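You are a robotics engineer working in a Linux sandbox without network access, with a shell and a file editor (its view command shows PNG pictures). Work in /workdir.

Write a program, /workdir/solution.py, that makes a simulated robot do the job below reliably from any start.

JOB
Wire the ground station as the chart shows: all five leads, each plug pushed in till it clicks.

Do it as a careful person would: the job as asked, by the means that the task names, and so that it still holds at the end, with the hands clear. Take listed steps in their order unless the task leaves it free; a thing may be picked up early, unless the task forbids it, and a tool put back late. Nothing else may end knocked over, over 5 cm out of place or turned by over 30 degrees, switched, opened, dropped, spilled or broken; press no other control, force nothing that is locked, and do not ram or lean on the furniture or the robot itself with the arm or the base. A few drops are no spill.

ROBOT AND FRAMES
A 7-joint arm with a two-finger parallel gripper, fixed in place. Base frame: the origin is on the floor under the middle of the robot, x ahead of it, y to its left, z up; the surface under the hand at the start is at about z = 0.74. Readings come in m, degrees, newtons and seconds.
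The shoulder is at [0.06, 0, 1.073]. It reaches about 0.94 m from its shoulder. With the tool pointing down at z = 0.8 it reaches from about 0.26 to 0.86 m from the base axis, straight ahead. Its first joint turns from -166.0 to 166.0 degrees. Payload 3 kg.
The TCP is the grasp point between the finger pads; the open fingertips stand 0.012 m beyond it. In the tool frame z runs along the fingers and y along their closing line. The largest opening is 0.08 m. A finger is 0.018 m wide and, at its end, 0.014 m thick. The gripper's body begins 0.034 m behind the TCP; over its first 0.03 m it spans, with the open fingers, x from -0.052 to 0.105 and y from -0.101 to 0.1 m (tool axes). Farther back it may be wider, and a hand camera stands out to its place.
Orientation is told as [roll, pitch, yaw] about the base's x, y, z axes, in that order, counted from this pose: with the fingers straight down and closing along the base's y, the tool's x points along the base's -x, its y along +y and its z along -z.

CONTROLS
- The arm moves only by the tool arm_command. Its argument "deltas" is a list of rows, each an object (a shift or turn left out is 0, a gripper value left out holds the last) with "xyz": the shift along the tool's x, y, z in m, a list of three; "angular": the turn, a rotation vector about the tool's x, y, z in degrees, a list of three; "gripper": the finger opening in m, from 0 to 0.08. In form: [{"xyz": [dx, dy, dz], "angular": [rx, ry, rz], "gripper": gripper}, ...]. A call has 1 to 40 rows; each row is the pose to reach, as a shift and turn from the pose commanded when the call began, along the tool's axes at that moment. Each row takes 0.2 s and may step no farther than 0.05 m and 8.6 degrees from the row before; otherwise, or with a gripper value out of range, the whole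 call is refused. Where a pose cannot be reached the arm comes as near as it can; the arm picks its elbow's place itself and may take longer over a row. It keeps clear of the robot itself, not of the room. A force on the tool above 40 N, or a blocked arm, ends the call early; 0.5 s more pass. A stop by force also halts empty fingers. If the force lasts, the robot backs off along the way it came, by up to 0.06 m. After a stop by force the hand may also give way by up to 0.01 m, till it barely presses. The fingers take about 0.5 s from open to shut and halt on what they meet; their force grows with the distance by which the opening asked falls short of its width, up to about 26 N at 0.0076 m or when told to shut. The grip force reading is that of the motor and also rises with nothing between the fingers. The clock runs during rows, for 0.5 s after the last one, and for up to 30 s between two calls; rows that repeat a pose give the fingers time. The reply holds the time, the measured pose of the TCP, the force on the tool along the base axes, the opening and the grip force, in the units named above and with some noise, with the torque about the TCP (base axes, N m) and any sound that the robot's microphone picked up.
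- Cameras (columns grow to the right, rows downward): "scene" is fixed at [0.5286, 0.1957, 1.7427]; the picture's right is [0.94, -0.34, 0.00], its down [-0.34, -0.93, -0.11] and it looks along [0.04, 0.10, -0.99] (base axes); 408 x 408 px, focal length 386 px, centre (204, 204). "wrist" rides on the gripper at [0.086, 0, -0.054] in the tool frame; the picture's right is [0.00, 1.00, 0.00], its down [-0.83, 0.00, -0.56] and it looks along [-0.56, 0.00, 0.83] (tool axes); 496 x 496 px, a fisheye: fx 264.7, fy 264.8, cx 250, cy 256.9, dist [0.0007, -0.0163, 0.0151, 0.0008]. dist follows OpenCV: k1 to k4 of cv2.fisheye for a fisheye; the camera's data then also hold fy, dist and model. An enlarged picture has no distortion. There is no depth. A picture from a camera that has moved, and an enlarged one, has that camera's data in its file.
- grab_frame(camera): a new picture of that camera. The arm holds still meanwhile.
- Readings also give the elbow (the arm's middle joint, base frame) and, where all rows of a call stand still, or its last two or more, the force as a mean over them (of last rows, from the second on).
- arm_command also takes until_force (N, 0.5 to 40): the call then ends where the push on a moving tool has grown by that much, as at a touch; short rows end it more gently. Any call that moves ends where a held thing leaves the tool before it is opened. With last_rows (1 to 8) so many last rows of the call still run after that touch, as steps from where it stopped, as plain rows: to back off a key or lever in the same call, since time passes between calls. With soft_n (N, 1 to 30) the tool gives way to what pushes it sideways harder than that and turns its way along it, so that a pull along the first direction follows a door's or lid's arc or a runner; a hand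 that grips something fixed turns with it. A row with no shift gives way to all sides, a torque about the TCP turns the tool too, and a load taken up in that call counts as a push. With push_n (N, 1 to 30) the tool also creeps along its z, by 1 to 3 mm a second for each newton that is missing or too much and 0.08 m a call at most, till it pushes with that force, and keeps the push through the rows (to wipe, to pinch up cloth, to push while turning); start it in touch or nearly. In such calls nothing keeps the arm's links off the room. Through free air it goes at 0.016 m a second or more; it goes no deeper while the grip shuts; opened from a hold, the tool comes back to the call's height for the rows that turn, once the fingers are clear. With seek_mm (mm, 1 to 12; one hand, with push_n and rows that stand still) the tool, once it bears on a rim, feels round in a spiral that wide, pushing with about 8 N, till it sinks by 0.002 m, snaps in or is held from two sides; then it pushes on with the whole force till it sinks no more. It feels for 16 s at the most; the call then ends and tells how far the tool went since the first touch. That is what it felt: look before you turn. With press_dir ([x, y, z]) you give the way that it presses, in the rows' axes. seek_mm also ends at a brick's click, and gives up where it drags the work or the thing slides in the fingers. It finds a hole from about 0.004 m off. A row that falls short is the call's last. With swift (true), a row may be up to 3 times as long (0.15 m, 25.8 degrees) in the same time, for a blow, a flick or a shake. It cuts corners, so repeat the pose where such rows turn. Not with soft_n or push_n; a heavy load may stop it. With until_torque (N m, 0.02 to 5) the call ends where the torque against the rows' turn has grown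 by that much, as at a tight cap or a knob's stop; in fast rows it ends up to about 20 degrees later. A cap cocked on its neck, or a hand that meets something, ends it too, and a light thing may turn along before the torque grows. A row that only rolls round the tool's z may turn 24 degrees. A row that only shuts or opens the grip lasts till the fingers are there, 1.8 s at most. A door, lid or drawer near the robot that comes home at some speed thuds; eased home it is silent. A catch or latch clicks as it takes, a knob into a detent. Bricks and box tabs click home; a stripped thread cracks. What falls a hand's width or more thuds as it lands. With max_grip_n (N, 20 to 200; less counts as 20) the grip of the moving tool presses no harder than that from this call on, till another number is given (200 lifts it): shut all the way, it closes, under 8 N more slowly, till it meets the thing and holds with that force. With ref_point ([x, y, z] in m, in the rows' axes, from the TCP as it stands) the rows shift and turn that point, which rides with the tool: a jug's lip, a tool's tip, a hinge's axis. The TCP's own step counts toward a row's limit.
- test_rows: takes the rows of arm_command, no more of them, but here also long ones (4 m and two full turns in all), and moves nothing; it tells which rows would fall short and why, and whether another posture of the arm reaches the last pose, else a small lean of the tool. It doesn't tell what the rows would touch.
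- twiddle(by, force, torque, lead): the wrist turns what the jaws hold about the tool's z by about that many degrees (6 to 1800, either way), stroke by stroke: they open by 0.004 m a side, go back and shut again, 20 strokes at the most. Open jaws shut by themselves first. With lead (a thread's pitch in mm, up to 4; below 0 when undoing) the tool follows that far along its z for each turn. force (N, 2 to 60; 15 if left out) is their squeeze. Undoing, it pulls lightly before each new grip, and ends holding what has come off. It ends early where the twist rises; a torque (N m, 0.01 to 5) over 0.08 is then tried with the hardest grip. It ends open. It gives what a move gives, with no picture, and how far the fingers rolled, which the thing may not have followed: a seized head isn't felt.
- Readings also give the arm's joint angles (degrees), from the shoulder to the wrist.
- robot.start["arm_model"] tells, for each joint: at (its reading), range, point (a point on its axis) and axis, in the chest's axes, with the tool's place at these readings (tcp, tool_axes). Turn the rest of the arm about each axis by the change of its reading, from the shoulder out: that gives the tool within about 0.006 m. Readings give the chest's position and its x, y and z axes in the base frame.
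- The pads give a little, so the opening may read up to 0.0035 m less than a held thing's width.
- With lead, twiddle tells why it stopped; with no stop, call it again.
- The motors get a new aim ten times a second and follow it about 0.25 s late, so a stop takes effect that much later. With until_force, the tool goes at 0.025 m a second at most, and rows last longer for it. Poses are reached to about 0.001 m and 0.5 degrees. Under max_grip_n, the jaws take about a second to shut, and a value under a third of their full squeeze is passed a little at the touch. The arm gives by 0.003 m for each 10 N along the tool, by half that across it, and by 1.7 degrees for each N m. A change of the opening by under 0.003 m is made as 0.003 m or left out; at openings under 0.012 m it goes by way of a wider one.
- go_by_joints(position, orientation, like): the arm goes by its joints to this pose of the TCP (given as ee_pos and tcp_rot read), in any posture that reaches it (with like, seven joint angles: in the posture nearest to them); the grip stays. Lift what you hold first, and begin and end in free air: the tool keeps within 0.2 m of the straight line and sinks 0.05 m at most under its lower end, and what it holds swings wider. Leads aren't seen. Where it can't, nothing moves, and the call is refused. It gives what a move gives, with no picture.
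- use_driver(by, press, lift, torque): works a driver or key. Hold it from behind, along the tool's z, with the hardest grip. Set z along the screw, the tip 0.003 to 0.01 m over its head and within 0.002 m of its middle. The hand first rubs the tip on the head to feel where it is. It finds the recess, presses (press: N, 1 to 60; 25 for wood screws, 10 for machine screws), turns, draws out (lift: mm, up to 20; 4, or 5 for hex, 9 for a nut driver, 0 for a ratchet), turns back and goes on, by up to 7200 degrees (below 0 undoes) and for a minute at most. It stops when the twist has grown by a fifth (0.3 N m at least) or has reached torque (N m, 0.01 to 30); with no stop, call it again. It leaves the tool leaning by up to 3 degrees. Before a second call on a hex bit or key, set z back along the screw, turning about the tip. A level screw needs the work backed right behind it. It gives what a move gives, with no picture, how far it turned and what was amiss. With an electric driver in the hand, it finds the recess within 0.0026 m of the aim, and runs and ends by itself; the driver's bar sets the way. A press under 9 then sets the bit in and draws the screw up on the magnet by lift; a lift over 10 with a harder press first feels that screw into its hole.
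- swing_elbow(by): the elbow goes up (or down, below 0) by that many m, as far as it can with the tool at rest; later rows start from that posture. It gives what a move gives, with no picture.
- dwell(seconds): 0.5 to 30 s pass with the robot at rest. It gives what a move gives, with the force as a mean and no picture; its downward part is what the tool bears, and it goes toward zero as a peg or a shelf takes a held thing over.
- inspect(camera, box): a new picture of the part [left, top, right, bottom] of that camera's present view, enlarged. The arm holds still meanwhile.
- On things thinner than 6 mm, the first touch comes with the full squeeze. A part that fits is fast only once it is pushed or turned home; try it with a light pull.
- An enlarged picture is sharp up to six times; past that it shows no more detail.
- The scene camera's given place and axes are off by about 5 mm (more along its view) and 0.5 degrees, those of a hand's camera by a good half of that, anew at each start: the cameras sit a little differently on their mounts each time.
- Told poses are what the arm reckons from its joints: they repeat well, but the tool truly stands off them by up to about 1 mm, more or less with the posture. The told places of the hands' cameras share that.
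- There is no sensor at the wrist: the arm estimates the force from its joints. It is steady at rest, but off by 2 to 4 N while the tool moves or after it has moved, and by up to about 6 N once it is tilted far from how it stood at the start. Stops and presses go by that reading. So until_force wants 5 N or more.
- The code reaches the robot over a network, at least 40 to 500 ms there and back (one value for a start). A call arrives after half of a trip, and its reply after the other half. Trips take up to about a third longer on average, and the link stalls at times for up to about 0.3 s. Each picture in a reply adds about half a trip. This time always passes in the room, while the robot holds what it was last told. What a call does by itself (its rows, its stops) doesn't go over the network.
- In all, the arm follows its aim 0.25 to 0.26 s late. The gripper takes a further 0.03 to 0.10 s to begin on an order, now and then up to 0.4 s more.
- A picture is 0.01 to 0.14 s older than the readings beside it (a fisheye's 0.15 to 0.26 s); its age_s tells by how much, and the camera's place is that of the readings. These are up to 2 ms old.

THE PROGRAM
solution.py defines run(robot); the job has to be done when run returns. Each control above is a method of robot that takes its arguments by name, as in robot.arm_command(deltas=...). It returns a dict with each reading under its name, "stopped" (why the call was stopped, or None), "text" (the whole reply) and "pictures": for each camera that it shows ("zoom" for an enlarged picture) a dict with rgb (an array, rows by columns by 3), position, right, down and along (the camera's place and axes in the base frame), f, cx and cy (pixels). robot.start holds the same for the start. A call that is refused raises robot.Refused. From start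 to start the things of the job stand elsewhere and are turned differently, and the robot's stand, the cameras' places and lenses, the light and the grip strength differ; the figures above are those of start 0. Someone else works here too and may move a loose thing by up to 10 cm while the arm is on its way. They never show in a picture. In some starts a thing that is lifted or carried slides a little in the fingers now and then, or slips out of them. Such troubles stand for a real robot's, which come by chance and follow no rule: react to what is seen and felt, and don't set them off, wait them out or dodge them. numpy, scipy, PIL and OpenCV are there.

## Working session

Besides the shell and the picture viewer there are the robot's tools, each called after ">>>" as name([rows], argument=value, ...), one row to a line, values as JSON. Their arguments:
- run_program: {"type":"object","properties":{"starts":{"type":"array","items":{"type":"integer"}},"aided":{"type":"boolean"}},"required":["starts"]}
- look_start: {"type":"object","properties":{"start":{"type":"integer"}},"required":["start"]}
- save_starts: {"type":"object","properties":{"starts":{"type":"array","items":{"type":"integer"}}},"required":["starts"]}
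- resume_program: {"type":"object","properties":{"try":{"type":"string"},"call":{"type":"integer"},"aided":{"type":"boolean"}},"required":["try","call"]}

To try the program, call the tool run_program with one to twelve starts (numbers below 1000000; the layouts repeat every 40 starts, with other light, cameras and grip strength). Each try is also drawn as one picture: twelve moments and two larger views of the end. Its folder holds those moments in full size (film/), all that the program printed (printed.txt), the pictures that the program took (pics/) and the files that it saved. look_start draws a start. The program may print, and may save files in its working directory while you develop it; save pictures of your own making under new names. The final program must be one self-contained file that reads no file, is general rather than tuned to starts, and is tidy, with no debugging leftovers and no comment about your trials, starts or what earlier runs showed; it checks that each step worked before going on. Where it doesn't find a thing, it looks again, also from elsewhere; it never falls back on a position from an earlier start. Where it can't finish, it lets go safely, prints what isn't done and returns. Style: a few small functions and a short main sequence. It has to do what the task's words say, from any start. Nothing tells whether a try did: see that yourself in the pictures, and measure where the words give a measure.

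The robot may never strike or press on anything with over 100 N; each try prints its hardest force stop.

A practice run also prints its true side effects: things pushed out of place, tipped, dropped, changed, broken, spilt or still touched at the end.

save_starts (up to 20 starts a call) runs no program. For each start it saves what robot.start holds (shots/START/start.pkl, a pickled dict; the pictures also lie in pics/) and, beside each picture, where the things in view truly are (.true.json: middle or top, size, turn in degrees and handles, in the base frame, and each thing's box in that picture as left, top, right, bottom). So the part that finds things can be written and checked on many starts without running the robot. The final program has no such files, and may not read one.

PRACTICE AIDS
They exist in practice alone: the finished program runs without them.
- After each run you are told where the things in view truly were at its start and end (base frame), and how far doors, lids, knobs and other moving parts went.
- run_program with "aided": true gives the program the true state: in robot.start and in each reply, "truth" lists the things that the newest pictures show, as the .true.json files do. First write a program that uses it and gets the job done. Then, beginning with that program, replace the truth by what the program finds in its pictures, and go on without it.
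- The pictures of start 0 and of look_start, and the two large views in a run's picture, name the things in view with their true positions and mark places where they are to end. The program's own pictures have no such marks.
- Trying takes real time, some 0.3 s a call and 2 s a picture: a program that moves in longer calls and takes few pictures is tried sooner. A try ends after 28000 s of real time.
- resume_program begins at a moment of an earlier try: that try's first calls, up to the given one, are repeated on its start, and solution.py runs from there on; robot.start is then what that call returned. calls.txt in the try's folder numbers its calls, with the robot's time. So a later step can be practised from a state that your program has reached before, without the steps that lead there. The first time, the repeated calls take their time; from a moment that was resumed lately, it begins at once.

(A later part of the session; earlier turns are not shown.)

>>> run_program(starts=[249,299,304,307,308,270,310,311,312,262,289,348])

```text
start 249: the program ran to its end; ended at 1095 s after 707 calls; force stops 1, the hardest at 40 N; side effects: none; picture: runs/066_start249/film.png
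truly, at the start (base frame, m): yellow lead middle [0.226, 0.471, 0.742]; yellow lead plug middle [0.292, 0.546, 0.745], turned -55.0 degrees; yellow lead plug middle [0.32, 0.507, 0.745], turned -55.0 degrees; red lead middle [0.277, 0.384, 0.742]; red lead plug middle [0.349, 0.477, 0.745], turned -49.0 degrees; red lead plug middle [0.38, 0.441, 0.745], turned -50.0 degrees; white lead middle [0.349, 0.347, 0.742]; white lead plug middle [0.421, 0.419, 0.744], turned -59.0 degrees; white lead plug middle [0.446, 0.377, 0.744], turned -59.0 degrees; blue lead middle [0.517, 0.188, 0.744]; blue lead plug middle [0.511, 0.307, 0.745], turned -6.0 degrees; blue lead plug middle [0.556, 0.296, 0.745], turned -12.0 degrees; black lead middle [0.499, 0.189, 0.745]; black lead plug middle [0.575, 0.246, 0.746], turned -66.0 degrees; black lead plug middle [0.601, 0.197, 0.746], turned -77.0 degrees
truly, at the end (base frame, m): yellow lead middle [0.313, 0.481, 0.759]; yellow lead plug middle [0.344, 0.582, 0.776], turned -45.0 degrees; yellow lead plug middle [0.415, 0.511, 0.776], turned -45.0 degrees; red lead middle [0.371, 0.403, 0.758]; red lead plug middle [0.374, 0.547, 0.776], turned -45.0 degrees; red lead plug middle [0.515, 0.406, 0.775], turned -45.0 degrees; white lead middle [0.432, 0.361, 0.759]; white lead plug middle [0.446, 0.477, 0.776], turned -45.0 degrees; white lead plug middle [0.548, 0.374, 0.776], turned -45.0 degrees; blue lead middle [0.482, 0.296, 0.759]; blue lead plug middle [0.477, 0.443, 0.776], turned -45.0 degrees; blue lead plug middle [0.623, 0.297, 0.776], turned -45.0 degrees; black lead middle [0.554, 0.254, 0.769]; black lead plug middle [0.58, 0.341, 0.776], turned 136.0 degrees; black lead plug middle [0.66, 0.261, 0.775],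 turned 21.0 degrees; lithium cell middle [0.884, 0.014, 0.779], turned 135.0 degrees
r8 n301 9 bla (408,-128,5) h-75 s1.19 c7.2 p4 a1 m-10 z17 e(25,2,0) | dz 6.2 F2 gap 9.1 MISS | --
   !! call 330 stopped in row 1: the force on the tool passed its limit at 40 N (the readings are from after the stop); the commanded pose is now the measured one [-0.7, 3.4, 6.5]
r9 n322 9 bla (404,-128,6) h-78 s1.26 c6.2 p4 a-2 m-10 z17 e(25,0,0) | dz 6.4 F7 gap -11.0 MISS | --
r10 n345 9 bla (397,-129,5) h-78 s1.16 c6.6 p4 a-6 z17 e(25,5,0) | dz 6.6 F9 gap -11.0 MISS | --
r11 n368 9 bla (379,-129,6) h-73 s0.99 c5.6 p7 a-2 z17 e(24,7,0) | dz 1.9 F5 gap -1.4 | own 0.57 oth 0.00 sag 8.9 park (379,-179) --
r12 n395 9 bla (397,-197,5) h-40 s1.28 c2.0 a0 m-10 | dz 0.2 F0 gap -1.4 | own 0.98 oth 0.00 sag 0.00 dep -8.0 sag 0.00 dep -7.2 pus -2.2 OK
r13 n438 7 bla (472,-38,7) h-58 s1.05 c7.3 CABLE p-12 a-73 m12 z38 | dz 0.0 F1 gap -0.7 | park (480,-99) --
r14 n461 7 bla (447,-25,10) h-21 s0.63 c7.0 CABLE p-24 a-45 z38 | dz 0.7 F1 gap -1.4 | park (510,-59) lif 1.00 --
r15 n483 7 bla (446,-22,8) h-29 s1.02 c8.4 CABLE p4 a-97 z38 | dz 0.3 F2 gap -1.4 | park (479,-69) lif 1.00 --
r16 n507 7 bla (524,-151,6) h-85 s1.29 c0.2 a-3 | dz 0.1 F1 gap -1.1 | own 0.93 oth 0.00 sag 0.00 dep -8.2 sag 0.00 dep -8.3 sag 0.00 dep -12.5 sag 0.00 dep -7.7 sag 0.00 dep -8.0 sag 0.00 dep -7.9 sag 0.00 dep -12.5 park (510,-129) --
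10 of 10 plugs have clicked home.
rounds 22 cal 35 0.17 outs [0.8, 1.0, 0.8, 0.5, 0.9, 0.5, 0.6, 1.8, 0.8, 1.2] real 1420

start 299: the program ran to its end; ended at 717 s after 482 calls; force stops 0; side effects: none; picture: runs/066_start299/film.png
truly, at the start (base frame, m): yellow lead middle [0.191, 0.521, 0.742]; yellow lead plug middle [0.25, 0.601, 0.745], turned -50.0 degrees; yellow lead plug middle [0.281, 0.564, 0.745], turned -50.0 degrees; red lead middle [0.275, 0.515, 0.742]; red lead plug middle [0.341, 0.613, 0.745], turned -46.0 degrees; red lead plug middle [0.375, 0.578, 0.745], turned -46.0 degrees; white lead middle [0.356, 0.445, 0.742]; white lead plug middle [0.421, 0.523, 0.744], turned -53.0 degrees; white lead plug middle [0.45, 0.485, 0.744], turned -53.0 degrees; blue lead middle [0.377, 0.366, 0.742]; blue lead plug middle [0.476, 0.429, 0.745], turned -69.0 degrees; blue lead plug middle [0.492, 0.384, 0.745], turned -69.0 degrees; black lead middle [0.535, 0.236, 0.742]; black lead plug middle [0.556, 0.332, 0.745], turned -26.0 degrees; black lead plug middle [0.599, 0.311, 0.745], turned -26.0 degrees; lithium cell middle [0.849, 0.12, 0.779], turned 135.0 degrees
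truly, at the end (base frame, m): yellow lead middle [0.277, 0.587, 0.759]; yellow lead plug middle [0.309, 0.688, 0.776], turned -45.0 degrees; yellow lead plug middle [0.379, 0.617, 0.776], turned -45.0 degrees; red lead middle [0.336, 0.509, 0.757]; red lead plug middle [0.339, 0.653, 0.776], turned -45.0 degrees; red lead plug middle [0.479, 0.512, 0.775], turned -46.0 degrees; white lead middle [0.399, 0.465, 0.757]; white lead plug middle [0.411, 0.583, 0.775], turned -44.0 degrees; white lead plug middle [0.513, 0.48, 0.776], turned -45.0 degrees; blue lead middle [0.441, 0.405, 0.758]; blue lead plug middle [0.442, 0.549, 0.776], turned -45.0 degrees; blue lead plug middle [0.587, 0.404, 0.775], turned -47.0 degrees; black lead middle [0.52, 0.344, 0.758]; black lead plug middle [0.545, 0.447, 0.775], turned -45.0 degrees; black lead plug middle [0.624, 0.367, 0.776], turned -45.0 degrees; lithium cell middle [0.849, 0.12, 0.779], turned 135.0 degrees
r7 n266 7 bla (402,-36,4) h7 s0.83 c6.8 CABLE p6 a-59 | dz -0.1 F-1 gap -1.1 | park (420,-109) --
r10 n358 2 yel (91,-97,4) h-48 s1.20 c0.2 a-3 | dz 0.3 F-0 gap -1.0 | own 0.46 oth 0.31 park (109,-89) --
10 of 10 plugs have clicked home.
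rounds 16 cal 35 0.24 outs [0.9, 0.9, 0.9, 1.8, 1.4, 1.0, 1.2, 1.4, 0.8, 3.3] real 1039

start 304: the program ran to its end; ended at 863 s after 502 calls; force stops 0; side effects: none; picture: runs/066_start304/film.png
truly, at the start (base frame, m): yellow lead middle [0.405, 0.476, 0.742]; yellow lead plug middle [0.454, 0.563, 0.745], turned -43.0 degrees; yellow lead plug middle [0.489, 0.53, 0.745], turned -43.0 degrees; red lead middle [0.399, 0.381, 0.742]; red lead plug middle [0.485, 0.461, 0.745], turned -59.0 degrees; red lead plug middle [0.51, 0.42, 0.745], turned -59.0 degrees; white lead middle [0.51, 0.3, 0.742]; white lead plug middle [0.553, 0.392, 0.744], turned -38.0 degrees; white lead plug middle [0.59, 0.362, 0.744], turned -38.0 degrees; blue lead middle [0.605, 0.24, 0.742]; blue lead plug middle [0.663, 0.337, 0.745], turned -47.0 degrees; blue lead plug middle [0.704, 0.309, 0.745], turned -42.0 degrees; black lead middle [0.574, 0.185, 0.744]; black lead plug middle [0.632, 0.264, 0.745], turned -48.0 degrees; black lead plug middle [0.66, 0.23, 0.745], turned -50.0 degrees
truly, at the end (base frame, m): yellow lead middle [0.454, 0.481, 0.759]; yellow lead plug middle [0.485, 0.582, 0.776], turned -45.0 degrees; yellow lead plug middle [0.556, 0.511, 0.776], turned -45.0 degrees; red lead middle [0.513, 0.403, 0.758]; red lead plug middle [0.516, 0.547, 0.775], turned -45.0 degrees; red lead plug middle [0.656, 0.406, 0.775], turned -45.0 degrees; white lead middle [0.571, 0.363, 0.759]; white lead plug middle [0.587, 0.477, 0.776], turned -45.0 degrees; white lead plug middle [0.69, 0.374, 0.776], turned -45.0 degrees; blue lead middle [0.62, 0.299, 0.757]; blue lead plug middle [0.619, 0.443, 0.776], turned -45.0 degrees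; blue lead plug middle [0.764, 0.298, 0.776], turned -45.0 degrees; black lead middle [0.698, 0.235, 0.763]; black lead plug middle [0.721, 0.341, 0.775], turned -46.0 degrees; black lead plug middle [0.801, 0.261, 0.776], turned -45.0 degrees; lithium cell middle [1.025, 0.014, 0.779], turned 135.0 degrees
r5 n200 4 blu (297,-50,6) h0 s0.83 c4.8 a-3 l6 e(29,0,14) <pop@207> | dz 0.3 F1 gap -0.7 | bac 26.5 own 0.97 oth 0.01 sag 0.00 pus 0.18 OK
r6 n234 6 whi (277,-23,5) h-25 s1.13 c6.8 CABLE a-59 m-4 | dz 0.6 F3 gap -1.2 | park (270,-59) --
r10 n356 9 bla (371,-136,5) h-1 s1.13 c2.0 a-3 e(0,-13,4) | dz 0.2 F2 gap -0.9 | own 0.96 oth 0.01 sag 0.00 dep -8.0 sag 0.00 dep -6.8 pus 4.7 OK
10 of 10 plugs have clicked home.
rounds 16 cal 35 0.19 outs [0.9, 0.8, 1.0, 0.9, 0.9, 0.9, 1.0, 2.5, 0.8, 1.2] real 1116

start 307: the program ran to its end; ended at 2533 s after 1546 calls; force stops 0; side effects: none; picture: runs/066_start307/film.png
truly, at the start (base frame, m): yellow lead middle [0.395, 0.391, 0.742]; yellow lead plug middle [0.414, 0.489, 0.745], turned -25.0 degrees; yellow lead plug middle [0.457, 0.469, 0.745], turned -25.0 degrees; red lead middle [0.418, 0.419, 0.746]; red lead plug middle [0.525, 0.465, 0.745], turned -79.0 degrees; red lead plug middle [0.533, 0.418, 0.745], turned -80.0 degrees; white lead middle [0.543, 0.308, 0.742]; white lead plug middle [0.601, 0.393, 0.744], turned -47.0 degrees; white lead plug middle [0.633, 0.357, 0.744], turned -47.0 degrees; blue lead middle [0.618, 0.224, 0.743]; blue lead plug middle [0.664, 0.332, 0.745], turned -35.0 degrees; blue lead plug middle [0.703, 0.304, 0.746], turned -37.0 degrees; black lead middle [0.664, 0.203, 0.744]; black lead plug middle [0.741, 0.264, 0.745], turned -65.0 degrees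; black lead plug middle [0.761, 0.221, 0.745], turned -65.0 degrees
truly, at the end (base frame, m): yellow lead middle [0.478, 0.466, 0.766]; yellow lead plug middle [0.486, 0.581, 0.776], turned -44.0 degrees; yellow lead plug middle [0.556, 0.511, 0.776], turned -44.0 degrees; red lead middle [0.532, 0.417, 0.782]; red lead plug middle [0.516, 0.547, 0.776], turned 135.0 degrees; red lead plug middle [0.656, 0.406, 0.776], turned 134.0 degrees; white lead middle [0.563, 0.383, 0.758]; white lead plug middle [0.587, 0.477, 0.776], turned -46.0 degrees; white lead plug middle [0.689, 0.374, 0.775], turned -45.0 degrees; blue lead middle [0.652, 0.314, 0.762]; blue lead plug middle [0.619, 0.443, 0.777], turned 135.0 degrees; blue lead plug middle [0.765, 0.297, 0.776], turned 136.0 degrees; black lead middle [0.692, 0.258, 0.757]; black lead plug middle [0.721, 0.341, 0.775], turned -45.0 degrees; black lead plug middle [0.801, 0.261, 0.776], turned -45.0 degrees; wiring chart middle [0.862, 0.594, 0.888], turned -44.0 degrees
43,8) h31 s0.74 c9.6 CABLE p-6 a-129 m-20 | dz 0.0 F4 gap -1.9 | park (319,-89) <pop@661> --
r24 n675 4 blu (208,-49,16) h40 s0.81 c8.9 CABLE p-18 a-42 m4 z32 | dz 0.1 F1 gap -1.7 | park (240,-170) lif 1.00 --
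r26 n730 8 blu (298,-82,7) h49 s0.90 c8.5 p-4 a-8 m-10 z17 e(16,-20,0) | dz 0.5 F2 gap -18.1 MISS | --
r27 n752 8 blu (282,-63,7) h50 s0.85 c10.0 CABLE p-3 a-123 m-48 | dz 0.2 F1 gap -1.9 | park (380,-99) <pop@759> --
r28 n774 8 blu (351,-104,6) h-1 s0.72 c3.8 a-3 | dz 3.2 F7 gap -0.7 | own 1.00 oth 0.00 sag 0.00 pus -8.1 sag 0.00 pus -8.9 sag 0.00 pus -4.9 sag 0.00 pus -8.6 sag 0.00 pus -8.6 sag 0.00 pus -9.7 sag 0.00 pus -4.5 park (360,-89) --
r29 n870 8 blu (357,-88,6) h0 s0.89 c1.2 p8 a1 m-10 | dz 3.0 F8 gap -0.7 | own 1.00 oth 0.00 sag 0.00 pus -8.6 sag 0.00 pus -9.1 sag 0.00 pus -8.9 sag 0.00 pus -9.6 sag 0.00 pus -9.1 sag 0.00 pus -9.5 sag 0.00 pus -7.5 park (389,-89) --
r30 n966 8 blu (388,-88,7) h-12 s1.00 c0.7 p8 a-2 | dz -0.0 F1 gap -0.7 | own 0.99 oth 0.00 sag 0.00 pus -7.2 sag 0.00 pus -8.0 sag 0.00 pus -3.3 sag 0.00 pus -8.3 sag 0.00 pus -8.2 sag 0.00 pus -8.7 sag 0.00 pus -1.7 park (459,-139) --
r31 n1063 8 blu (473,-127,10) h-29 s0.84 c6.4 p-20 a-2 z17 e(6,12,0) fla 12.7 gap 20.8 f 12.6 | dz -4.3 F2 gap -0.7 | own 0.92 oth 0.01 sag 0.00 pus -5.3 sag 0.00 pus -3.3 sag 0.00 pus -6.9 sag 0.00 pus -6.5 sag 0.00 pus -4.1 sag 0.00 pus -5.9 sag 0.00 pus -7.2 park (520,-119) --
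r32 n1162 4 blu (220,-108,9) h89 s0.96 c4.0 p-12 a-2 z17 fla 16.0 gap 20.8 f 6.9 fla 15.2 gap 20.8 f 22.1 fla 15.2 gap 20.8 f 22.0 | dz -1.0 F8 gap -1.0 | bac 20.9 park (160,-109) --
r33 n1205 <pop, pop@1182> 3 whi (69,-83,4) h55 s1.04 c4.2 p4 a-6 m-10 l6 e(-11,-11,11) | dz 0.8 F3 gap -1.0 | own 0.81 oth 0.00 sag 0.00 pus -2.0 OK
r34 n1238 5 red (209,-69,6) h-50 s0.92 c7.4 a-3 m20 l3 z18 e(-13,-22,0) | dz 0.8 F2 gap -9.4 MISS | --
r35 n1260 5 red (216,-36,4) h-15 s1.08 c2.3 a-3 m10 l6 | dz 0.2 F2 gap -1.1 | own 0.52 oth 0.37 park (229,-59) --
r36 n1282 5 red (229,-58,5) h-15 s1.13 c1.0 a0 l3 | dz 0.2 F2 gap -1.4 | own 0.60 oth 0.33 park (269,-59) --
r39 n1368 4 blu (155,-112,8) h98 s0.86 c13.8 CABLE a-41 m20 | dz 3.1 F9 gap -0.6 | park (220,-169) --
r40 n1390 4 blu (160,-118,8) h104 s0.84 c15.5 a-7 m20 z17 e(21,14,0) | dz 0.5 F3 gap -16.8 MISS | --
r41 n1410 4 blu (142,-124,7) h101 s0.78 c6.6 CABLE a-41 m-4 | dz 0.4 F3 gap -0.9 | park (169,-109) --
10 of 10 plugs have clicked home.
rounds 48 cal 35 0.15 outs [1.0, 0.8, 1.2, 0.9, 0.3, 1.0, 0.5, 0.5, 1.8, 0.5] real 2987

start 308: the program ran to its end; ended at 2608 s after 1464 calls; force stops 0; side effects: none; picture: runs/066_start308/film.png
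truly, at the start (base frame, m): yellow lead middle [0.597, 0.06, 0.742]; yellow lead plug middle [0.694, 0.084, 0.745], turned -90.0 degrees; yellow lead plug middle [0.694, 0.035, 0.745], turned -90.0 degrees; red lead middle [0.646, -0.012, 0.742]; red lead plug middle [0.76, 0.016, 0.745], turned -88.0 degrees; red lead plug middle [0.762, -0.032, 0.745], turned -88.0 degrees; white lead middle [0.579, -0.035, 0.743]; white lead plug middle [0.679, -0.016, 0.744], turned -93.0 degrees; white lead plug middle [0.676, -0.064, 0.744], turned -93.0 degrees; blue lead middle [0.639, -0.257, 0.744]; blue lead plug middle [0.744, -0.203, 0.745], turned -75.0 degrees; blue lead plug middle [0.754, -0.25, 0.745], turned -76.0 degrees; black lead middle [0.637, -0.32, 0.744]; black lead plug middle [0.733, -0.308, 0.745], turned -95.0 degrees; black lead plug middle [0.73, -0.352, 0.745], turned -95.0 degrees
truly, at the end (base frame, m): yellow lead middle [0.711, 0.069, 0.759]; yellow lead plug middle [0.804, 0.118, 0.776], turned -90.0 degrees; yellow lead plug middle [0.804, 0.018, 0.776], turned -90.0 degrees; red lead middle [0.698, -0.027, 0.759]; red lead plug middle [0.801, 0.072, 0.776], turned -90.0 degrees; red lead plug middle [0.801, -0.127, 0.776], turned -90.0 degrees; white lead middle [0.753, -0.125, 0.77]; white lead plug middle [0.803, -0.028, 0.776], turned 90.0 degrees; white lead plug middle [0.802, -0.172, 0.776], turned 90.0 degrees; blue lead middle [0.709, -0.178, 0.771]; blue lead plug middle [0.801, -0.074, 0.777], turned -90.0 degrees; blue lead plug middle [0.801, -0.28, 0.776], turned 89.0 degrees; black lead middle [0.717, -0.256, 0.763]; black lead plug middle [0.801, -0.219, 0.776], turned -89.0 degrees; black lead plug middle [0.801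, -0.332, 0.776], turned -90.0 degrees; lithium cell middle [0.785, -0.665, 0.779], turned 90.0 degrees
7,11) h-65 s0.89 c8.7 CABLE p-7 a-80 m36 z41 | dz 0.2 F2 gap -0.7 | park (395,-47) --
   nothing to take; plugs [('blue', array([396., -22.,  13.]), 0.71)]
r24 n660 AGAIN 8 out 5.3 --
r25 n682 8 blu (398,-23,12) h-49 s0.85 c9.5 CABLE p-18 a-59 m-20 l3 z53 | dz -0.2 F2 gap -4.0 MISS | --
r26 n703 8 blu (399,-24,13) h-41 s0.74 c8.0 CABLE p-24 a-82 m20 z38 | dz -0.6 F1 gap 0.1 | park (369,-89) --
r27 n726 8 blu (391,-19,11) h-43 s0.83 c11.7 CABLE p-12 a-116 m44 z27 e(0,-13,0) | dz 0.1 F-0 gap -1.0 | park (360,-89) lif 1.00 --
   nothing to take; plugs []
r29 n760 8 blu (346,-15,2) h0 s0.00 c19.6 CABLE a-40 m-24 z44 | dz -0.4 F1 gap -4.0 MISS | --
   nothing to take; plugs [('blue', array([350., -18.,  12.]), 0.68)]
   nothing to take; plugs [('blue', array([350., -15.,  14.]), 0.63)]
   nothing to take; plugs [('blue', array([350., -18.,  14.]), 0.65)]
r33 n817 8 blu (348,-15,2) h0 s0.00 c9.6 CABLE a-119 m-8 z35 | dz 0.6 F3 gap -1.0 | park (380,-79) lif 1.00 --
r34 n853 <pop@830> 8 blu (257,-85,6) h35 s0.90 c3.3 p4 a-2 m10 l6 e(-11,-11,14) | dz 0.7 F2 gap -0.6 | bac 18.7 own 0.96 oth 0.01 <pop, pop@864> sag 0.00 pus -4.2 OK
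r35 n899 <pop@876> 7 bla (369,-14,8) h15 s0.75 c9.4 CABLE a-40 m-16 l3 z17 e(-16,0,13) | dz 0.3 F4 gap -4.0 MISS | --
r36 n920 4 blu (417,-72,19) h-27 s0.65 c8.8 CABLE p-9 a-98 z17 | dz 0.2 F0 gap -1.8 | park (490,-79) lif 1.00 <pop@929> --
r38 n978 AGAIN 6 out 1.8 --
r39 n998 6 whi (409,-112,9) h-133 s0.78 c11.7 CABLE p-4 a-70 m316 z26 e(0,-13,0) | dz -0.0 F2 gap -1.4 | park (350,-109) lif 1.00 --
r41 n1069 4 blu (391,-27,7) h-15 s0.94 c7.7 CABLE a-80 m4 z20 | dz 0.4 F1 gap -1.8 | park (340,-99) lif 1.00 --
r43 n1127 4 blu (293,-49,6) h14 s0.83 c6.4 CABLE p4 a-50 | dz 0.6 F1 gap -1.8 | park (299,-109) --
r45 n1183 8 blu (310,-194,-8) h-116 s0.55 c6.0 CABLE p-40 a-40 m-8 | dz -0.1 F1 gap -1.8 | park (260,-199) --
r46 n1218 <pop@1195> 8 blu (366,-109,6) h-108 s1.07 c6.2 a-3 l3 z18 | dz 0.3 F3 gap -1.0 | bac 20.9 own 0.58 oth 0.00 sag 1.00 pus -7.4 sag 1.4 pus 2.7 OK
r47 n1259 4 blu (165,-52,17) h70 s0.67 c9.5 CABLE p-4 a-117 m-20 z29 | dz 0.4 F2 gap -1.0 | park (150,-109) lif 1.00 --
r48 n1283 4 blu (185,-61,19) h65 s0.69 c8.6 CABLE p-18 a-70 m-16 z35 | dz -0.0 F0 gap -1.8 | park (159,-129) lif 1.00 --
r49 n1308 4 blu (201,-66,15) h40 s0.75 c6.5 CABLE p-12 a-52 m-12 z32 | dz 0.3 F2 gap -1.4 | park (150,-119) lif 1.00 --
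10 of 10 plugs have clicked home.
rounds 50 cal 35 0.11 outs [0.5, 0.9, 0.9, 0.9, 2.3, 0.5, 0.5, 1.5, 1.0, 0.5] real 2976

start 270: the program ran to its end; ended at 1474 s after 864 calls; force stops 0; side effects: none; picture: runs/066_start270/film.png
truly, at the start (base frame, m): yellow lead middle [0.257, 0.412, 0.742]; yellow lead plug middle [0.303, 0.5, 0.745], turned -42.0 degrees; yellow lead plug middle [0.339, 0.468, 0.745], turned -42.0 degrees; red lead middle [0.353, 0.407, 0.743]; red lead plug middle [0.379, 0.521, 0.745], turned -24.0 degrees; red lead plug middle [0.422, 0.503, 0.745], turned -25.0 degrees; white lead middle [0.38, 0.402, 0.743]; white lead plug middle [0.455, 0.469, 0.745], turned -61.0 degrees; white lead plug middle [0.478, 0.429, 0.744], turned -61.0 degrees; blue lead middle [0.504, 0.219, 0.743]; blue lead plug middle [0.502, 0.336, 0.745], turned -12.0 degrees; blue lead plug middle [0.549, 0.327, 0.745], turned -10.0 degrees; black lead middle [0.503, 0.188, 0.745]; black lead plug middle [0.554, 0.273, 0.746], turned -45.0 degrees; black lead plug middle [0.596, 0.226, 0.745], turned -56.0 degrees
truly, at the end (base frame, m): yellow lead middle [0.313, 0.551, 0.76]; yellow lead plug middle [0.344, 0.652, 0.776], turned -45.0 degrees; yellow lead plug middle [0.415, 0.582, 0.776], turned -45.0 degrees; red lead middle [0.371, 0.474, 0.758]; red lead plug middle [0.374, 0.617, 0.776], turned -44.0 degrees; red lead plug middle [0.515, 0.477, 0.776], turned -45.0 degrees; white lead middle [0.432, 0.432, 0.759]; white lead plug middle [0.446, 0.548, 0.776], turned -44.0 degrees; white lead plug middle [0.548, 0.445, 0.776], turned -45.0 degrees; blue lead middle [0.478, 0.374, 0.758]; blue lead plug middle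 [0.477, 0.514, 0.776], turned -45.0 degrees; blue lead plug middle [0.622, 0.368, 0.775], turned -46.0 degrees; black lead middle [0.532, 0.375, 0.769]; black lead plug middle [0.58, 0.412, 0.777], turned -48.0 degrees; black lead plug middle [0.612, 0.391, 0.786], turned -138.0 degrees; wiring chart middle [0.681, 0.705, 0.888], turned -32.0 degrees
   !! short 145 [-0.0004 -0.0094 -0.0014]
r7 n258 7 bla (426,-68,7) h-56 s0.90 c11.5 CABLE p-14 a-71 m-32 z23 e(-25,0,0) | dz 0.2 F0 gap -4.0 MISS | --
r8 n278 7 bla (422,-54,8) h-39 s0.58 c11.2 CABLE p-22 a-42 l3 z26 e(-16,-19,0) | dz 1.1 F0 gap -0.3 | park (450,-59) <pop@284> --
r9 n298 8 blu (428,-28,7) h-6 s0.98 c9.0 CABLE p7 a-81 m-44 | dz 3.2 F8 gap -1.0 | park (379,-59) lif 1.00 --
r13 n420 7 bla (365,-133,-1) h-165 s0.63 c8.9 p-16 a-7 m350 e(1,-13,4) fla 16.0 gap 9.2 f 6.2 fla 16.6 gap 9.2 f 3.1 fla 14.7 gap 9.0 f 26.3 | dz 3.2 F11 gap -8.5 MISS | --
   nothing to take; plugs []
r15 n462 7 bla (361,-124,4) h-158 s0.64 c11.3 p8 a-1 m350 z17 e(4,-25,0) | dz 0.8 F-0 gap -11.0 MISS | --
r16 n486 7 bla (361,-130,0) h-165 s0.65 c10.7 p-16 a-5 m350 z17 e(1,-13,0) fla 16.7 gap 10.0 f 3.4 fla 16.9 gap 10.0 f 1.7 fla 17.0 gap 10.0 f 2.8 | dz -0.6 F11 gap -11.0 MISS | --
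   nothing to take; plugs []
r18 n526 7 bla (370,-136,5) h-167 s0.61 c6.3 a0 m360 | dz 0.6 F0 gap -8.5 MISS | --
r19 n548 7 bla (368,-126,4) h-165 s0.63 c10.6 p-4 a-4 m350 e(1,-13,4) | dz 3.3 F8 gap -8.0 MISS | --
   nothing to take; plugs []
r21 n582 7 bla (364,-122,3) h-162 s0.64 c12.1 p-8 a-9 m350 z17 e(3,-25,0) | dz 0.1 F2 gap -8.5 MISS | --
   nothing to take; plugs []
r23 n617 7 bla (364,-90,6) h-21 s0.61 c8.0 CABLE p4 a-47 m112 z17 | dz -0.1 F-1 gap -1.8 | park (340,-59) lif 1.00 --
r24 n639 7 bla (372,-132,4) h-108 s0.61 c6.3 p4 a1 | dz 1.0 F0 gap -8.5 MISS | --
r25 n661 7 bla (374,-131,3) h-110 s0.61 c6.3 p9 a2 fla 12.9 gap 10.0 f 3.1 | dz 0.2 F1 gap -8.8 MISS | --
   nothing to take; plugs []
r27 n699 7 bla (372,-129,3) h-111 s0.62 c6.1 p6 a1 | dz -0.0 F2 gap -8.5 MISS | --
r28 n720 7 bla (447,-67,36) h-85 s0.66 c6.8 a-3 z39 e(-13,-1,0) | dz 0.3 F0 gap -1.5 | bac 20.6 park (450,-89) --
r29 n741 7 bla (453,-90,7) h-77 s0.99 c5.5 p-8 a-4 m32 | dz 0.6 F1 gap -1.0 | own 0.85 oth 0.05 <pop@751> sag 0.00 dep 1.2 pus -3.8 OK
r31 n787 9 bla (342,-112,4) h138 s0.61 c19.5 p-25 a-5 z17 e(9,10,0) fla 16.4 gap 10.3 f 2.4 fla 15.1 gap 10.0 f 21.0 fla 15.1 gap 10.0 f 21.2 | dz -3.6 F1 gap -6.7 MISS | --
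   nothing to take; plugs []
   nothing to take; plugs [('black', array([178., -16.,   2.]), 0)]
   nothing to take; plugs []
   nothing to take; plugs [('black', array([172., -16.,   2.]), 0)]
Not done: the black lead is not plugged into monitor 12 V IN.
9 of 10 plugs have clicked home.
rounds 26 cal 35 0.10 outs [2.0, 0.8, 2.3, 0.5, 2.0, 0.9, 0.5, 2.8, 2.1, inf] real 1649

start 310: the program ran to its end; ended at 842 s after 527 calls; force stops 0; side effects: none; picture: runs/066_start310/film.png
truly, at the start (base frame, m): yellow lead middle [0.257, 0.412, 0.742]; yellow lead plug middle [0.303, 0.5, 0.745], turned -42.0 degrees; yellow lead plug middle [0.339, 0.468, 0.745], turned -42.0 degrees; red lead middle [0.353, 0.407, 0.743]; red lead plug middle [0.379, 0.521, 0.745], turned -24.0 degrees; red lead plug middle [0.422, 0.503, 0.745], turned -25.0 degrees; white lead middle [0.38, 0.402, 0.743]; white lead plug middle [0.455, 0.469, 0.745], turned -61.0 degrees; white lead plug middle [0.478, 0.429, 0.744], turned -61.0 degrees; blue lead middle [0.504, 0.219, 0.743]; blue lead plug middle [0.502, 0.336, 0.745], turned -12.0 degrees; blue lead plug middle [0.549, 0.327, 0.745], turned -10.0 degrees; black lead middle [0.503, 0.188, 0.745]; black lead plug middle [0.554, 0.273, 0.746], turned -45.0 degrees; black lead plug middle [0.596, 0.226, 0.745], turned -56.0 degrees
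truly, at the end (base frame, m): yellow lead middle [0.313, 0.551, 0.759]; yellow lead plug middle [0.344, 0.652, 0.776], turned -45.0 degrees; yellow lead plug middle [0.415, 0.582, 0.776], turned -45.0 degrees; red lead middle [0.371, 0.474, 0.758]; red lead plug middle [0.374, 0.617, 0.776], turned -45.0 degrees; red lead plug middle [0.515, 0.477, 0.776], turned -45.0 degrees; white lead middle [0.433, 0.431, 0.759]; white lead plug middle [0.446, 0.548, 0.775], turned -44.0 degrees; white lead plug middle [0.548, 0.445, 0.776], turned -45.0 degrees; blue lead middle [0.485, 0.387, 0.756]; blue lead plug middle [0.477, 0.514, 0.776], turned -45.0 degrees; blue lead plug middle [0.623, 0.368, 0.776], turned -45.0 degrees; black lead middle [0.577, 0.353, 0.767]; black lead plug middle [0.58, 0.412, 0.776], turned -46.0 degrees; black lead plug middle [0.66, 0.332, 0.776], turned -45.0 degrees; lithium cell middle [0.884, 0.085, 0.779], turned 135.0 degrees
r3 n135 5 red (176,-47,7) h8 s1.13 c0.8 a-3 l6 | dz 0.2 F2 gap -1.1 | own 0.91 oth 0.00 sag 0.00 dep -8.1 sag 0.00 dep -8.9 sag 0.00 dep -12.5 sag 0.00 dep -11.9 sag 0.00 dep -11.2 sag 0.00 dep -9.0 sag 0.00 dep -12.2 park (189,-59) --
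   !! short 251 [ 0.0002 -0.0094 -0.0046]
r4 n221 5 red (190,-55,7) h-5 s1.08 c0.2 p-4 a-3 | dz 0.4 F2 gap -1.1 | own 0.88 oth 0.00 sag 0.00 dep -7.0 pus -4.3 sag 0.00 dep -6.8 pus 1.6 OK
   !! short 458 [-0.0001 -0.0091 -0.0039]
r10 n432 7 bla (504,-96,5) h-96 s1.25 c2.0 p4 a-2 e(13,-1,4) | dz 0.1 F0 gap -1.1 | own 0.93 oth 0.00 sag 0.00 dep -7.8 sag 0.00 dep -6.3 pus 1.9 OK
10 of 10 plugs have clicked home.
rounds 15 cal 34 0.15 outs [0.8, 1.2, 1.2, 0.9, 0.8, 0.8, 0.5, 0.5, 0.5, 1.0] real 1089

start 311: the program ran to its end; ended at 1023 s after 522 calls; force stops 0; side effects: none; picture: runs/066_start311/film.png
truly, at the start (base frame, m): yellow lead middle [0.26, 0.454, 0.747]; yellow lead plug middle [0.292, 0.547, 0.745], turned -31.0 degrees; yellow lead plug middle [0.31, 0.535, 0.745], turned -16.0 degrees; red lead middle [0.315, 0.456, 0.744]; red lead plug middle [0.389, 0.535, 0.745], turned -61.0 degrees; red lead plug middle [0.426, 0.51, 0.745], turned -56.0 degrees; white lead middle [0.285, 0.408, 0.743]; white lead plug middle [0.354, 0.481, 0.744], turned -59.0 degrees; white lead plug middle [0.383, 0.443, 0.744], turned -59.0 degrees; blue lead middle [0.428, 0.274, 0.742]; blue lead plug middle [0.488, 0.375, 0.745], turned -42.0 degrees; blue lead plug middle [0.523, 0.342, 0.745], turned -42.0 degrees; black lead middle [0.565, 0.235, 0.742]; black lead plug middle [0.597, 0.327, 0.745], turned -33.0 degrees; black lead plug middle [0.638, 0.301, 0.745], turned -33.0 degrees; lithium cell middle [0.884, 0.085, 0.779], turned 135.0 degrees
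truly, at the end (base frame, m): yellow lead middle [0.328, 0.542, 0.759]; yellow lead plug middle [0.344, 0.652, 0.776], turned -45.0 degrees; yellow lead plug middle [0.415, 0.582, 0.776], turned -45.0 degrees; red lead middle [0.387, 0.486, 0.762]; red lead plug middle [0.374, 0.617, 0.776], turned -45.0 degrees; red lead plug middle [0.515, 0.477, 0.776], turned -45.0 degrees; white lead middle [0.421, 0.457, 0.763]; white lead plug middle [0.446, 0.548, 0.776], turned -45.0 degrees; white lead plug middle [0.548, 0.445, 0.776], turned -45.0 degrees; blue lead middle [0.479, 0.369, 0.757]; blue lead plug middle [0.477, 0.514, 0.776], turned -45.0 degrees; blue lead plug middle [0.623, 0.368, 0.776], turned -45.0 degrees; black lead middle [0.557, 0.307, 0.758]; black lead plug middle [0.58, 0.412, 0.776], turned -45.0 degrees; black lead plug middle [0.66, 0.332, 0.776], turned -45.0 degrees; lithium cell middle [0.884, 0.085, 0.779], turned 135.0 degrees
r5 n202 5 red (162,-39,6) h-17 s1.15 c6.0 CABLE a-40 m4 | dz 0.3 F0 gap -1.5 | park (150,-59) --
r8 n291 6 whi (222,-57,5) h-25 s0.92 c8.3 CABLE a-50 m4 e(-14,-6,8) | dz -0.2 F2 gap -1.5 | park (170,-99) --
r10 n345 0 yel (25,-114,4) h50 s1.29 c5.6 p5 a-2 z17 e(-19,16,0) | dz 0.7 F4 gap -1.4 | own 0.55 oth 0.02 sag 8.7 park (10,-129) --
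r12 n403 2 yel (72,-68,6) h63 s0.97 c14.0 CABLE a-77 m-16 e(29,1,8) | dz 3.2 F9 gap -4.0 MISS | --
r13 n425 2 yel (96,-48,6) h12 s1.26 c0.8 a-3 l6 | dz -0.2 F2 gap -1.3 | own 0.68 oth 0.00 sag 0.00 dep -13.3 sag 0.00 dep -9.1 pus 4.2 OK
10 of 10 plugs have clicked home.
rounds 18 cal 35 0.16 outs [0.8, 0.5, 0.5, 0.5, 0.8, 0.8, 0.5, 1.8, 0.6, 1.0] real 1273

start 312: the program ran to its end; ended at 736 s after 443 calls; force stops 0; side effects: none; picture: runs/066_start312/film.png
truly, at the start (base frame, m): yellow lead middle [0.344, 0.359, 0.742]; yellow lead plug middle [0.366, 0.456, 0.745], turned -27.0 degrees; yellow lead plug middle [0.409, 0.434, 0.745], turned -27.0 degrees; red lead middle [0.39, 0.278, 0.742]; red lead plug middle [0.443, 0.383, 0.745], turned -39.0 degrees; red lead plug middle [0.481, 0.353, 0.745], turned -39.0 degrees; white lead middle [0.487, 0.238, 0.742]; white lead plug middle [0.531, 0.33, 0.744], turned -39.0 degrees; white lead plug middle [0.568, 0.299, 0.744], turned -39.0 degrees; blue lead middle [0.554, 0.151, 0.742]; blue lead plug middle [0.593, 0.26, 0.745], turned -31.0 degrees; blue lead plug middle [0.636, 0.237, 0.745], turned -33.0 degrees; black lead middle [0.605, 0.107, 0.742]; black lead plug middle [0.65, 0.195, 0.745], turned -42.0 degrees; black lead plug middle [0.685, 0.162, 0.745], turned -41.0 degrees
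truly, at the end (base frame, m): yellow lead middle [0.383, 0.41, 0.759]; yellow lead plug middle [0.415, 0.511, 0.776], turned -45.0 degrees; yellow lead plug middle [0.485, 0.44, 0.776], turned -45.0 degrees; red lead middle [0.442, 0.332, 0.759]; red lead plug middle [0.445, 0.476, 0.776], turned -45.0 degrees; red lead plug middle [0.586, 0.335, 0.776], turned -45.0 degrees; white lead middle [0.506, 0.288, 0.759]; white lead plug middle [0.517, 0.406, 0.776], turned -45.0 degrees; white lead plug middle [0.619, 0.303, 0.776], turned -45.0 degrees; blue lead middle [0.549, 0.228, 0.758]; blue lead plug middle [0.548, 0.372, 0.776], turned -45.0 degrees; blue lead plug middle [0.694, 0.227, 0.776], turned -45.0 degrees; black lead middle [0.627, 0.165, 0.758]; black lead plug middle [0.651, 0.27, 0.775], turned -46.0 degrees; black lead plug middle [0.731, 0.19, 0.776], turned -45.0 degrees; lithium cell middle [0.955, -0.057, 0.779], turned 135.0 degrees
r7 n264 8 blu (341,-42,6) h-28 s0.90 c6.1 CABLE a-40 m-4 | dz 0.0 F5 gap -2.1 | park (319,-109) --
   !! short 337 [-0.0005 -0.0089 -0.002 ]
10 of 10 plugs have clicked home.
rounds 15 cal 34 0.11 outs [0.2, 0.8, 0.2, 0.5, 0.5, 0.6, 0.8, 1.0, 0.5, 0.7] real 919

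start 262: the program ran to its end; ended at 650 s after 434 calls; force stops 0; side effects: none; picture: runs/066_start262/film.png
truly, at the start (base frame, m): yellow lead middle [0.263, 0.502, 0.742]; yellow lead plug middle [0.329, 0.576, 0.745], turned -56.0 degrees; yellow lead plug middle [0.356, 0.536, 0.745], turned -56.0 degrees; red lead middle [0.357, 0.43, 0.742]; red lead plug middle [0.437, 0.516, 0.745], turned -54.0 degrees; red lead plug middle [0.465, 0.477, 0.745], turned -54.0 degrees; white lead middle [0.439, 0.318, 0.742]; white lead plug middle [0.481, 0.411, 0.744], turned -37.0 degrees; white lead plug middle [0.519, 0.381, 0.744], turned -37.0 degrees; blue lead middle [0.564, 0.22, 0.744]; blue lead plug middle [0.552, 0.337, 0.745], turned -6.0 degrees; blue lead plug middle [0.606, 0.331, 0.746], turned -11.0 degrees; black lead middle [0.592, 0.216, 0.745]; black lead plug middle [0.675, 0.261, 0.745], turned -77.0 degrees; black lead plug middle [0.693, 0.218, 0.745], turned -78.0 degrees
truly, at the end (base frame, m): yellow lead middle [0.348, 0.516, 0.759]; yellow lead plug middle [0.379, 0.617, 0.776], turned -45.0 degrees; yellow lead plug middle [0.45, 0.546, 0.776], turned -45.0 degrees; red lead middle [0.406, 0.439, 0.759]; red lead plug middle [0.41, 0.582, 0.776], turned -45.0 degrees; red lead plug middle [0.55, 0.441, 0.776], turned -45.0 degrees; white lead middle [0.467, 0.397, 0.758]; white lead plug middle [0.481, 0.513, 0.776], turned -45.0 degrees; white lead plug middle [0.583, 0.409, 0.775], turned -45.0 degrees; blue lead middle [0.512, 0.334, 0.758]; blue lead plug middle [0.512, 0.479, 0.776], turned -45.0 degrees; blue lead plug middle [0.657, 0.332, 0.776], turned -47.0 degrees; black lead middle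 [0.592, 0.272, 0.759]; black lead plug middle [0.615, 0.376, 0.776], turned -45.0 degrees; black lead plug middle [0.695, 0.296, 0.776], turned -45.0 degrees; lithium cell middle [0.919, 0.049, 0.779], turned 135.0 degrees
r6 n228 5 red (158,-51,4) h-26 s1.08 c6.4 CABLE a-50 | dz 0.9 F2 gap -1.3 | park (130,-109) --
10 of 10 plugs have clicked home.
rounds 15 cal 33 0.18 outs [0.5, 1.5, 1.5, 0.5, 0.7, 0.5, 0.0, 1.0, 1.2, 0.6] real 994

start 289: the program ran to its end; ended at 1085 s after 647 calls; force stops 0; side effects: none; picture: runs/066_start289/film.png
truly, at the start (base frame, m): yellow lead middle [0.226, 0.471, 0.742]; yellow lead plug middle [0.292, 0.546, 0.745], turned -55.0 degrees; yellow lead plug middle [0.32, 0.507, 0.745], turned -55.0 degrees; red lead middle [0.277, 0.384, 0.742]; red lead plug middle [0.349, 0.477, 0.745], turned -49.0 degrees; red lead plug middle [0.38, 0.441, 0.745], turned -50.0 degrees; white lead middle [0.349, 0.347, 0.742]; white lead plug middle [0.421, 0.419, 0.744], turned -59.0 degrees; white lead plug middle [0.446, 0.377, 0.744], turned -59.0 degrees; blue lead middle [0.517, 0.188, 0.744]; blue lead plug middle [0.511, 0.307, 0.745], turned -6.0 degrees; blue lead plug middle [0.556, 0.296, 0.745], turned -12.0 degrees; black lead middle [0.499, 0.189, 0.745]; black lead plug middle [0.575, 0.246, 0.746], turned -66.0 degrees; black lead plug middle [0.601, 0.197, 0.746], turned -77.0 degrees
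truly, at the end (base frame, m): yellow lead middle [0.312, 0.481, 0.759]; yellow lead plug middle [0.344, 0.582, 0.776], turned -45.0 degrees; yellow lead plug middle [0.414, 0.511, 0.776], turned -45.0 degrees; red lead middle [0.371, 0.403, 0.759]; red lead plug middle [0.374, 0.547, 0.776], turned -45.0 degrees; red lead plug middle [0.515, 0.406, 0.776], turned -45.0 degrees; white lead middle [0.432, 0.361, 0.759]; white lead plug middle [0.446, 0.477, 0.776], turned -45.0 degrees; white lead plug middle [0.548, 0.374, 0.776], turned -45.0 degrees; blue lead middle [0.507, 0.299, 0.767]; blue lead plug middle [0.477, 0.443, 0.776], turned -45.0 degrees; blue lead plug middle [0.623, 0.297, 0.776], turned -45.0 degrees; black lead middle [0.567, 0.286, 0.789]; black lead plug middle [0.58, 0.341, 0.776], turned 134.0 degrees; black lead plug middle [0.66, 0.261, 0.776], turned -44.0 degrees; lithium cell middle [0.884, 0.014, 0.779], turned 135.0 degrees
   !! short 177 [-0.0004 -0.0093 -0.0001]
r9 n322 7 bla (463,-82,8) h-103 s1.20 c4.1 p-6 a-3 m-20 e(21,-14,4) | dz 0.3 F-1 gap -1.0 | own 0.59 oth 0.00 <pop@331> sag 0.00 dep -4.4 pus 7.3 park (459,-109) --
r10 n359 9 bla (353,-13,12) h68 s0.93 c7.6 CABLE a-59 m-64 z45 | dz -0.3 F2 gap -1.2 | park (330,-109) lif 1.00 --
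r12 n422 7 bla (419,-120,14) h-55 s0.90 c0.3 p-20 a-2 | dz 9.6 F3 gap 6.2 MISS | --
r13 n440 7 bla (366,-141,2) h115 s0.78 c9.2 CABLE p-8 a-42 m-24 z29 e(25,0,0) | dz -0.6 F1 gap -4.0 MISS | --
r14 n462 7 bla (367,-139,3) h115 s0.71 c10.3 p6 a-5 z17 e(-6,14,8) | dz 0.3 F2 gap -8.8 MISS | --
r15 n483 7 bla (363,-145,3) h121 s0.84 c8.4 CABLE a-87 m36 z44 | dz 0.2 F1 gap -1.6 | park (429,-169) lif 1.00 --
r16 n509 7 bla (367,-142,4) h117 s0.73 c9.3 CABLE p17 a-44 z32 e(23,11,0) | dz -0.1 F0 gap -4.0 MISS | --
   !! short 552 [ 0.0019 -0.0109 -0.0005]
10 of 10 plugs have clicked home.
rounds 22 cal 35 0.08 outs [0.8, 0.8, 1.5, 0.5, 0.6, 0.8, 0.4, 0.3, 0.6, 0.7] real 1382

start 348: the program ran to its end; ended at 778 s after 525 calls; force stops 0; side effects: none; picture: runs/066_start348/film.png
truly, at the start (base frame, m): yellow lead middle [0.597, 0.06, 0.742]; yellow lead plug middle [0.694, 0.083, 0.745], turned -90.0 degrees; yellow lead plug middle [0.694, 0.035, 0.745], turned -90.0 degrees; red lead middle [0.646, -0.012, 0.742]; red lead plug middle [0.76, 0.015, 0.745], turned -88.0 degrees; red lead plug middle [0.762, -0.033, 0.745], turned -88.0 degrees; white lead middle [0.579, -0.035, 0.743]; white lead plug middle [0.679, -0.017, 0.744], turned -93.0 degrees; white lead plug middle [0.676, -0.065, 0.744], turned -93.0 degrees; blue lead middle [0.639, -0.257, 0.744]; blue lead plug middle [0.744, -0.203, 0.745], turned -75.0 degrees; blue lead plug middle [0.754, -0.25, 0.745], turned -76.0 degrees; black lead middle [0.637, -0.32, 0.744]; black lead plug middle [0.733, -0.308, 0.745], turned -95.0 degrees; black lead plug middle [0.73, -0.352, 0.745], turned -95.0 degrees
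truly, at the end (base frame, m): yellow lead middle [0.711, 0.07, 0.759]; yellow lead plug middle [0.804, 0.118, 0.776], turned -90.0 degrees; yellow lead plug middle [0.804, 0.018, 0.776], turned -90.0 degrees; red lead middle [0.698, -0.026, 0.759]; red lead plug middle [0.801, 0.072, 0.776], turned -90.0 degrees; red lead plug middle [0.801, -0.127, 0.776], turned -90.0 degrees; white lead middle [0.71, -0.1, 0.763]; white lead plug middle [0.803, -0.028, 0.776], turned -90.0 degrees; white lead plug middle [0.802, -0.173, 0.776], turned -90.0 degrees; blue lead middle [0.705, -0.166, 0.755]; blue lead plug middle [0.801, -0.074, 0.776], turned -90.0 degrees; blue lead plug middle [0.801, -0.28, 0.775], turned -90.0 degrees; black lead middle [0.745, -0.245, 0.765]; black lead plug middle [0.801, -0.219, 0.776], turned -90.0 degrees; black lead plug middle [0.801, -0.332, 0.776], turned -90.0 degrees; wiring chart middle [1.101, -0.11, 0.888], turned -105.0 degrees
r2 n101 9 bla (458,-101,3) h-45 s1.12 c1.8 p7 a-2 l10 | dz 0.2 F1 gap -1.4 | own 0.63 oth 0.17 park (470,-89) --
r6 n219 7 bla (426,-65,10) h-52 s0.69 c6.8 CABLE p-19 a-47 m12 z44 | dz -0.0 F0 gap -4.0 MISS | --
r8 n270 2 yel (96,-109,5) h-55 s1.21 c1.3 a-3 | dz 0.3 F1 gap -1.4 | own 0.65 oth 0.20 park (99,-89) --
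   !! call 396 stopped in row 1: the held thing left the tool; the commanded pose is now the measured one [-1.3, -2.3, 3.2]
r12 n388 7 bla (423,-65,9) h129 s0.71 c21.0 p16 a1 m32 e(13,-26,17) fla 15.3 gap 9.3 f 14.9 fla 15.2 gap 9.3 f 14.4 fla 15.0 gap 9.3 f 14.3 | dz 2.6 F2 gap -1.7 | park (400,-150) --
r13 n417 7 bla (419,-136,3) h-80 s1.20 c1.0 p-4 a-1 m-10 | dz 3.1 F5 gap -1.7 | own 0.94 oth 0.01 sag 0.00 dep -8.2 OK
10 of 10 plugs have clicked home.
rounds 19 cal 35 0.26 outs [0.8, 0.5, 0.8, 0.6, 0.5, 0.5, 0.5, 0.2, 0.5, 0.5] real 1149
```

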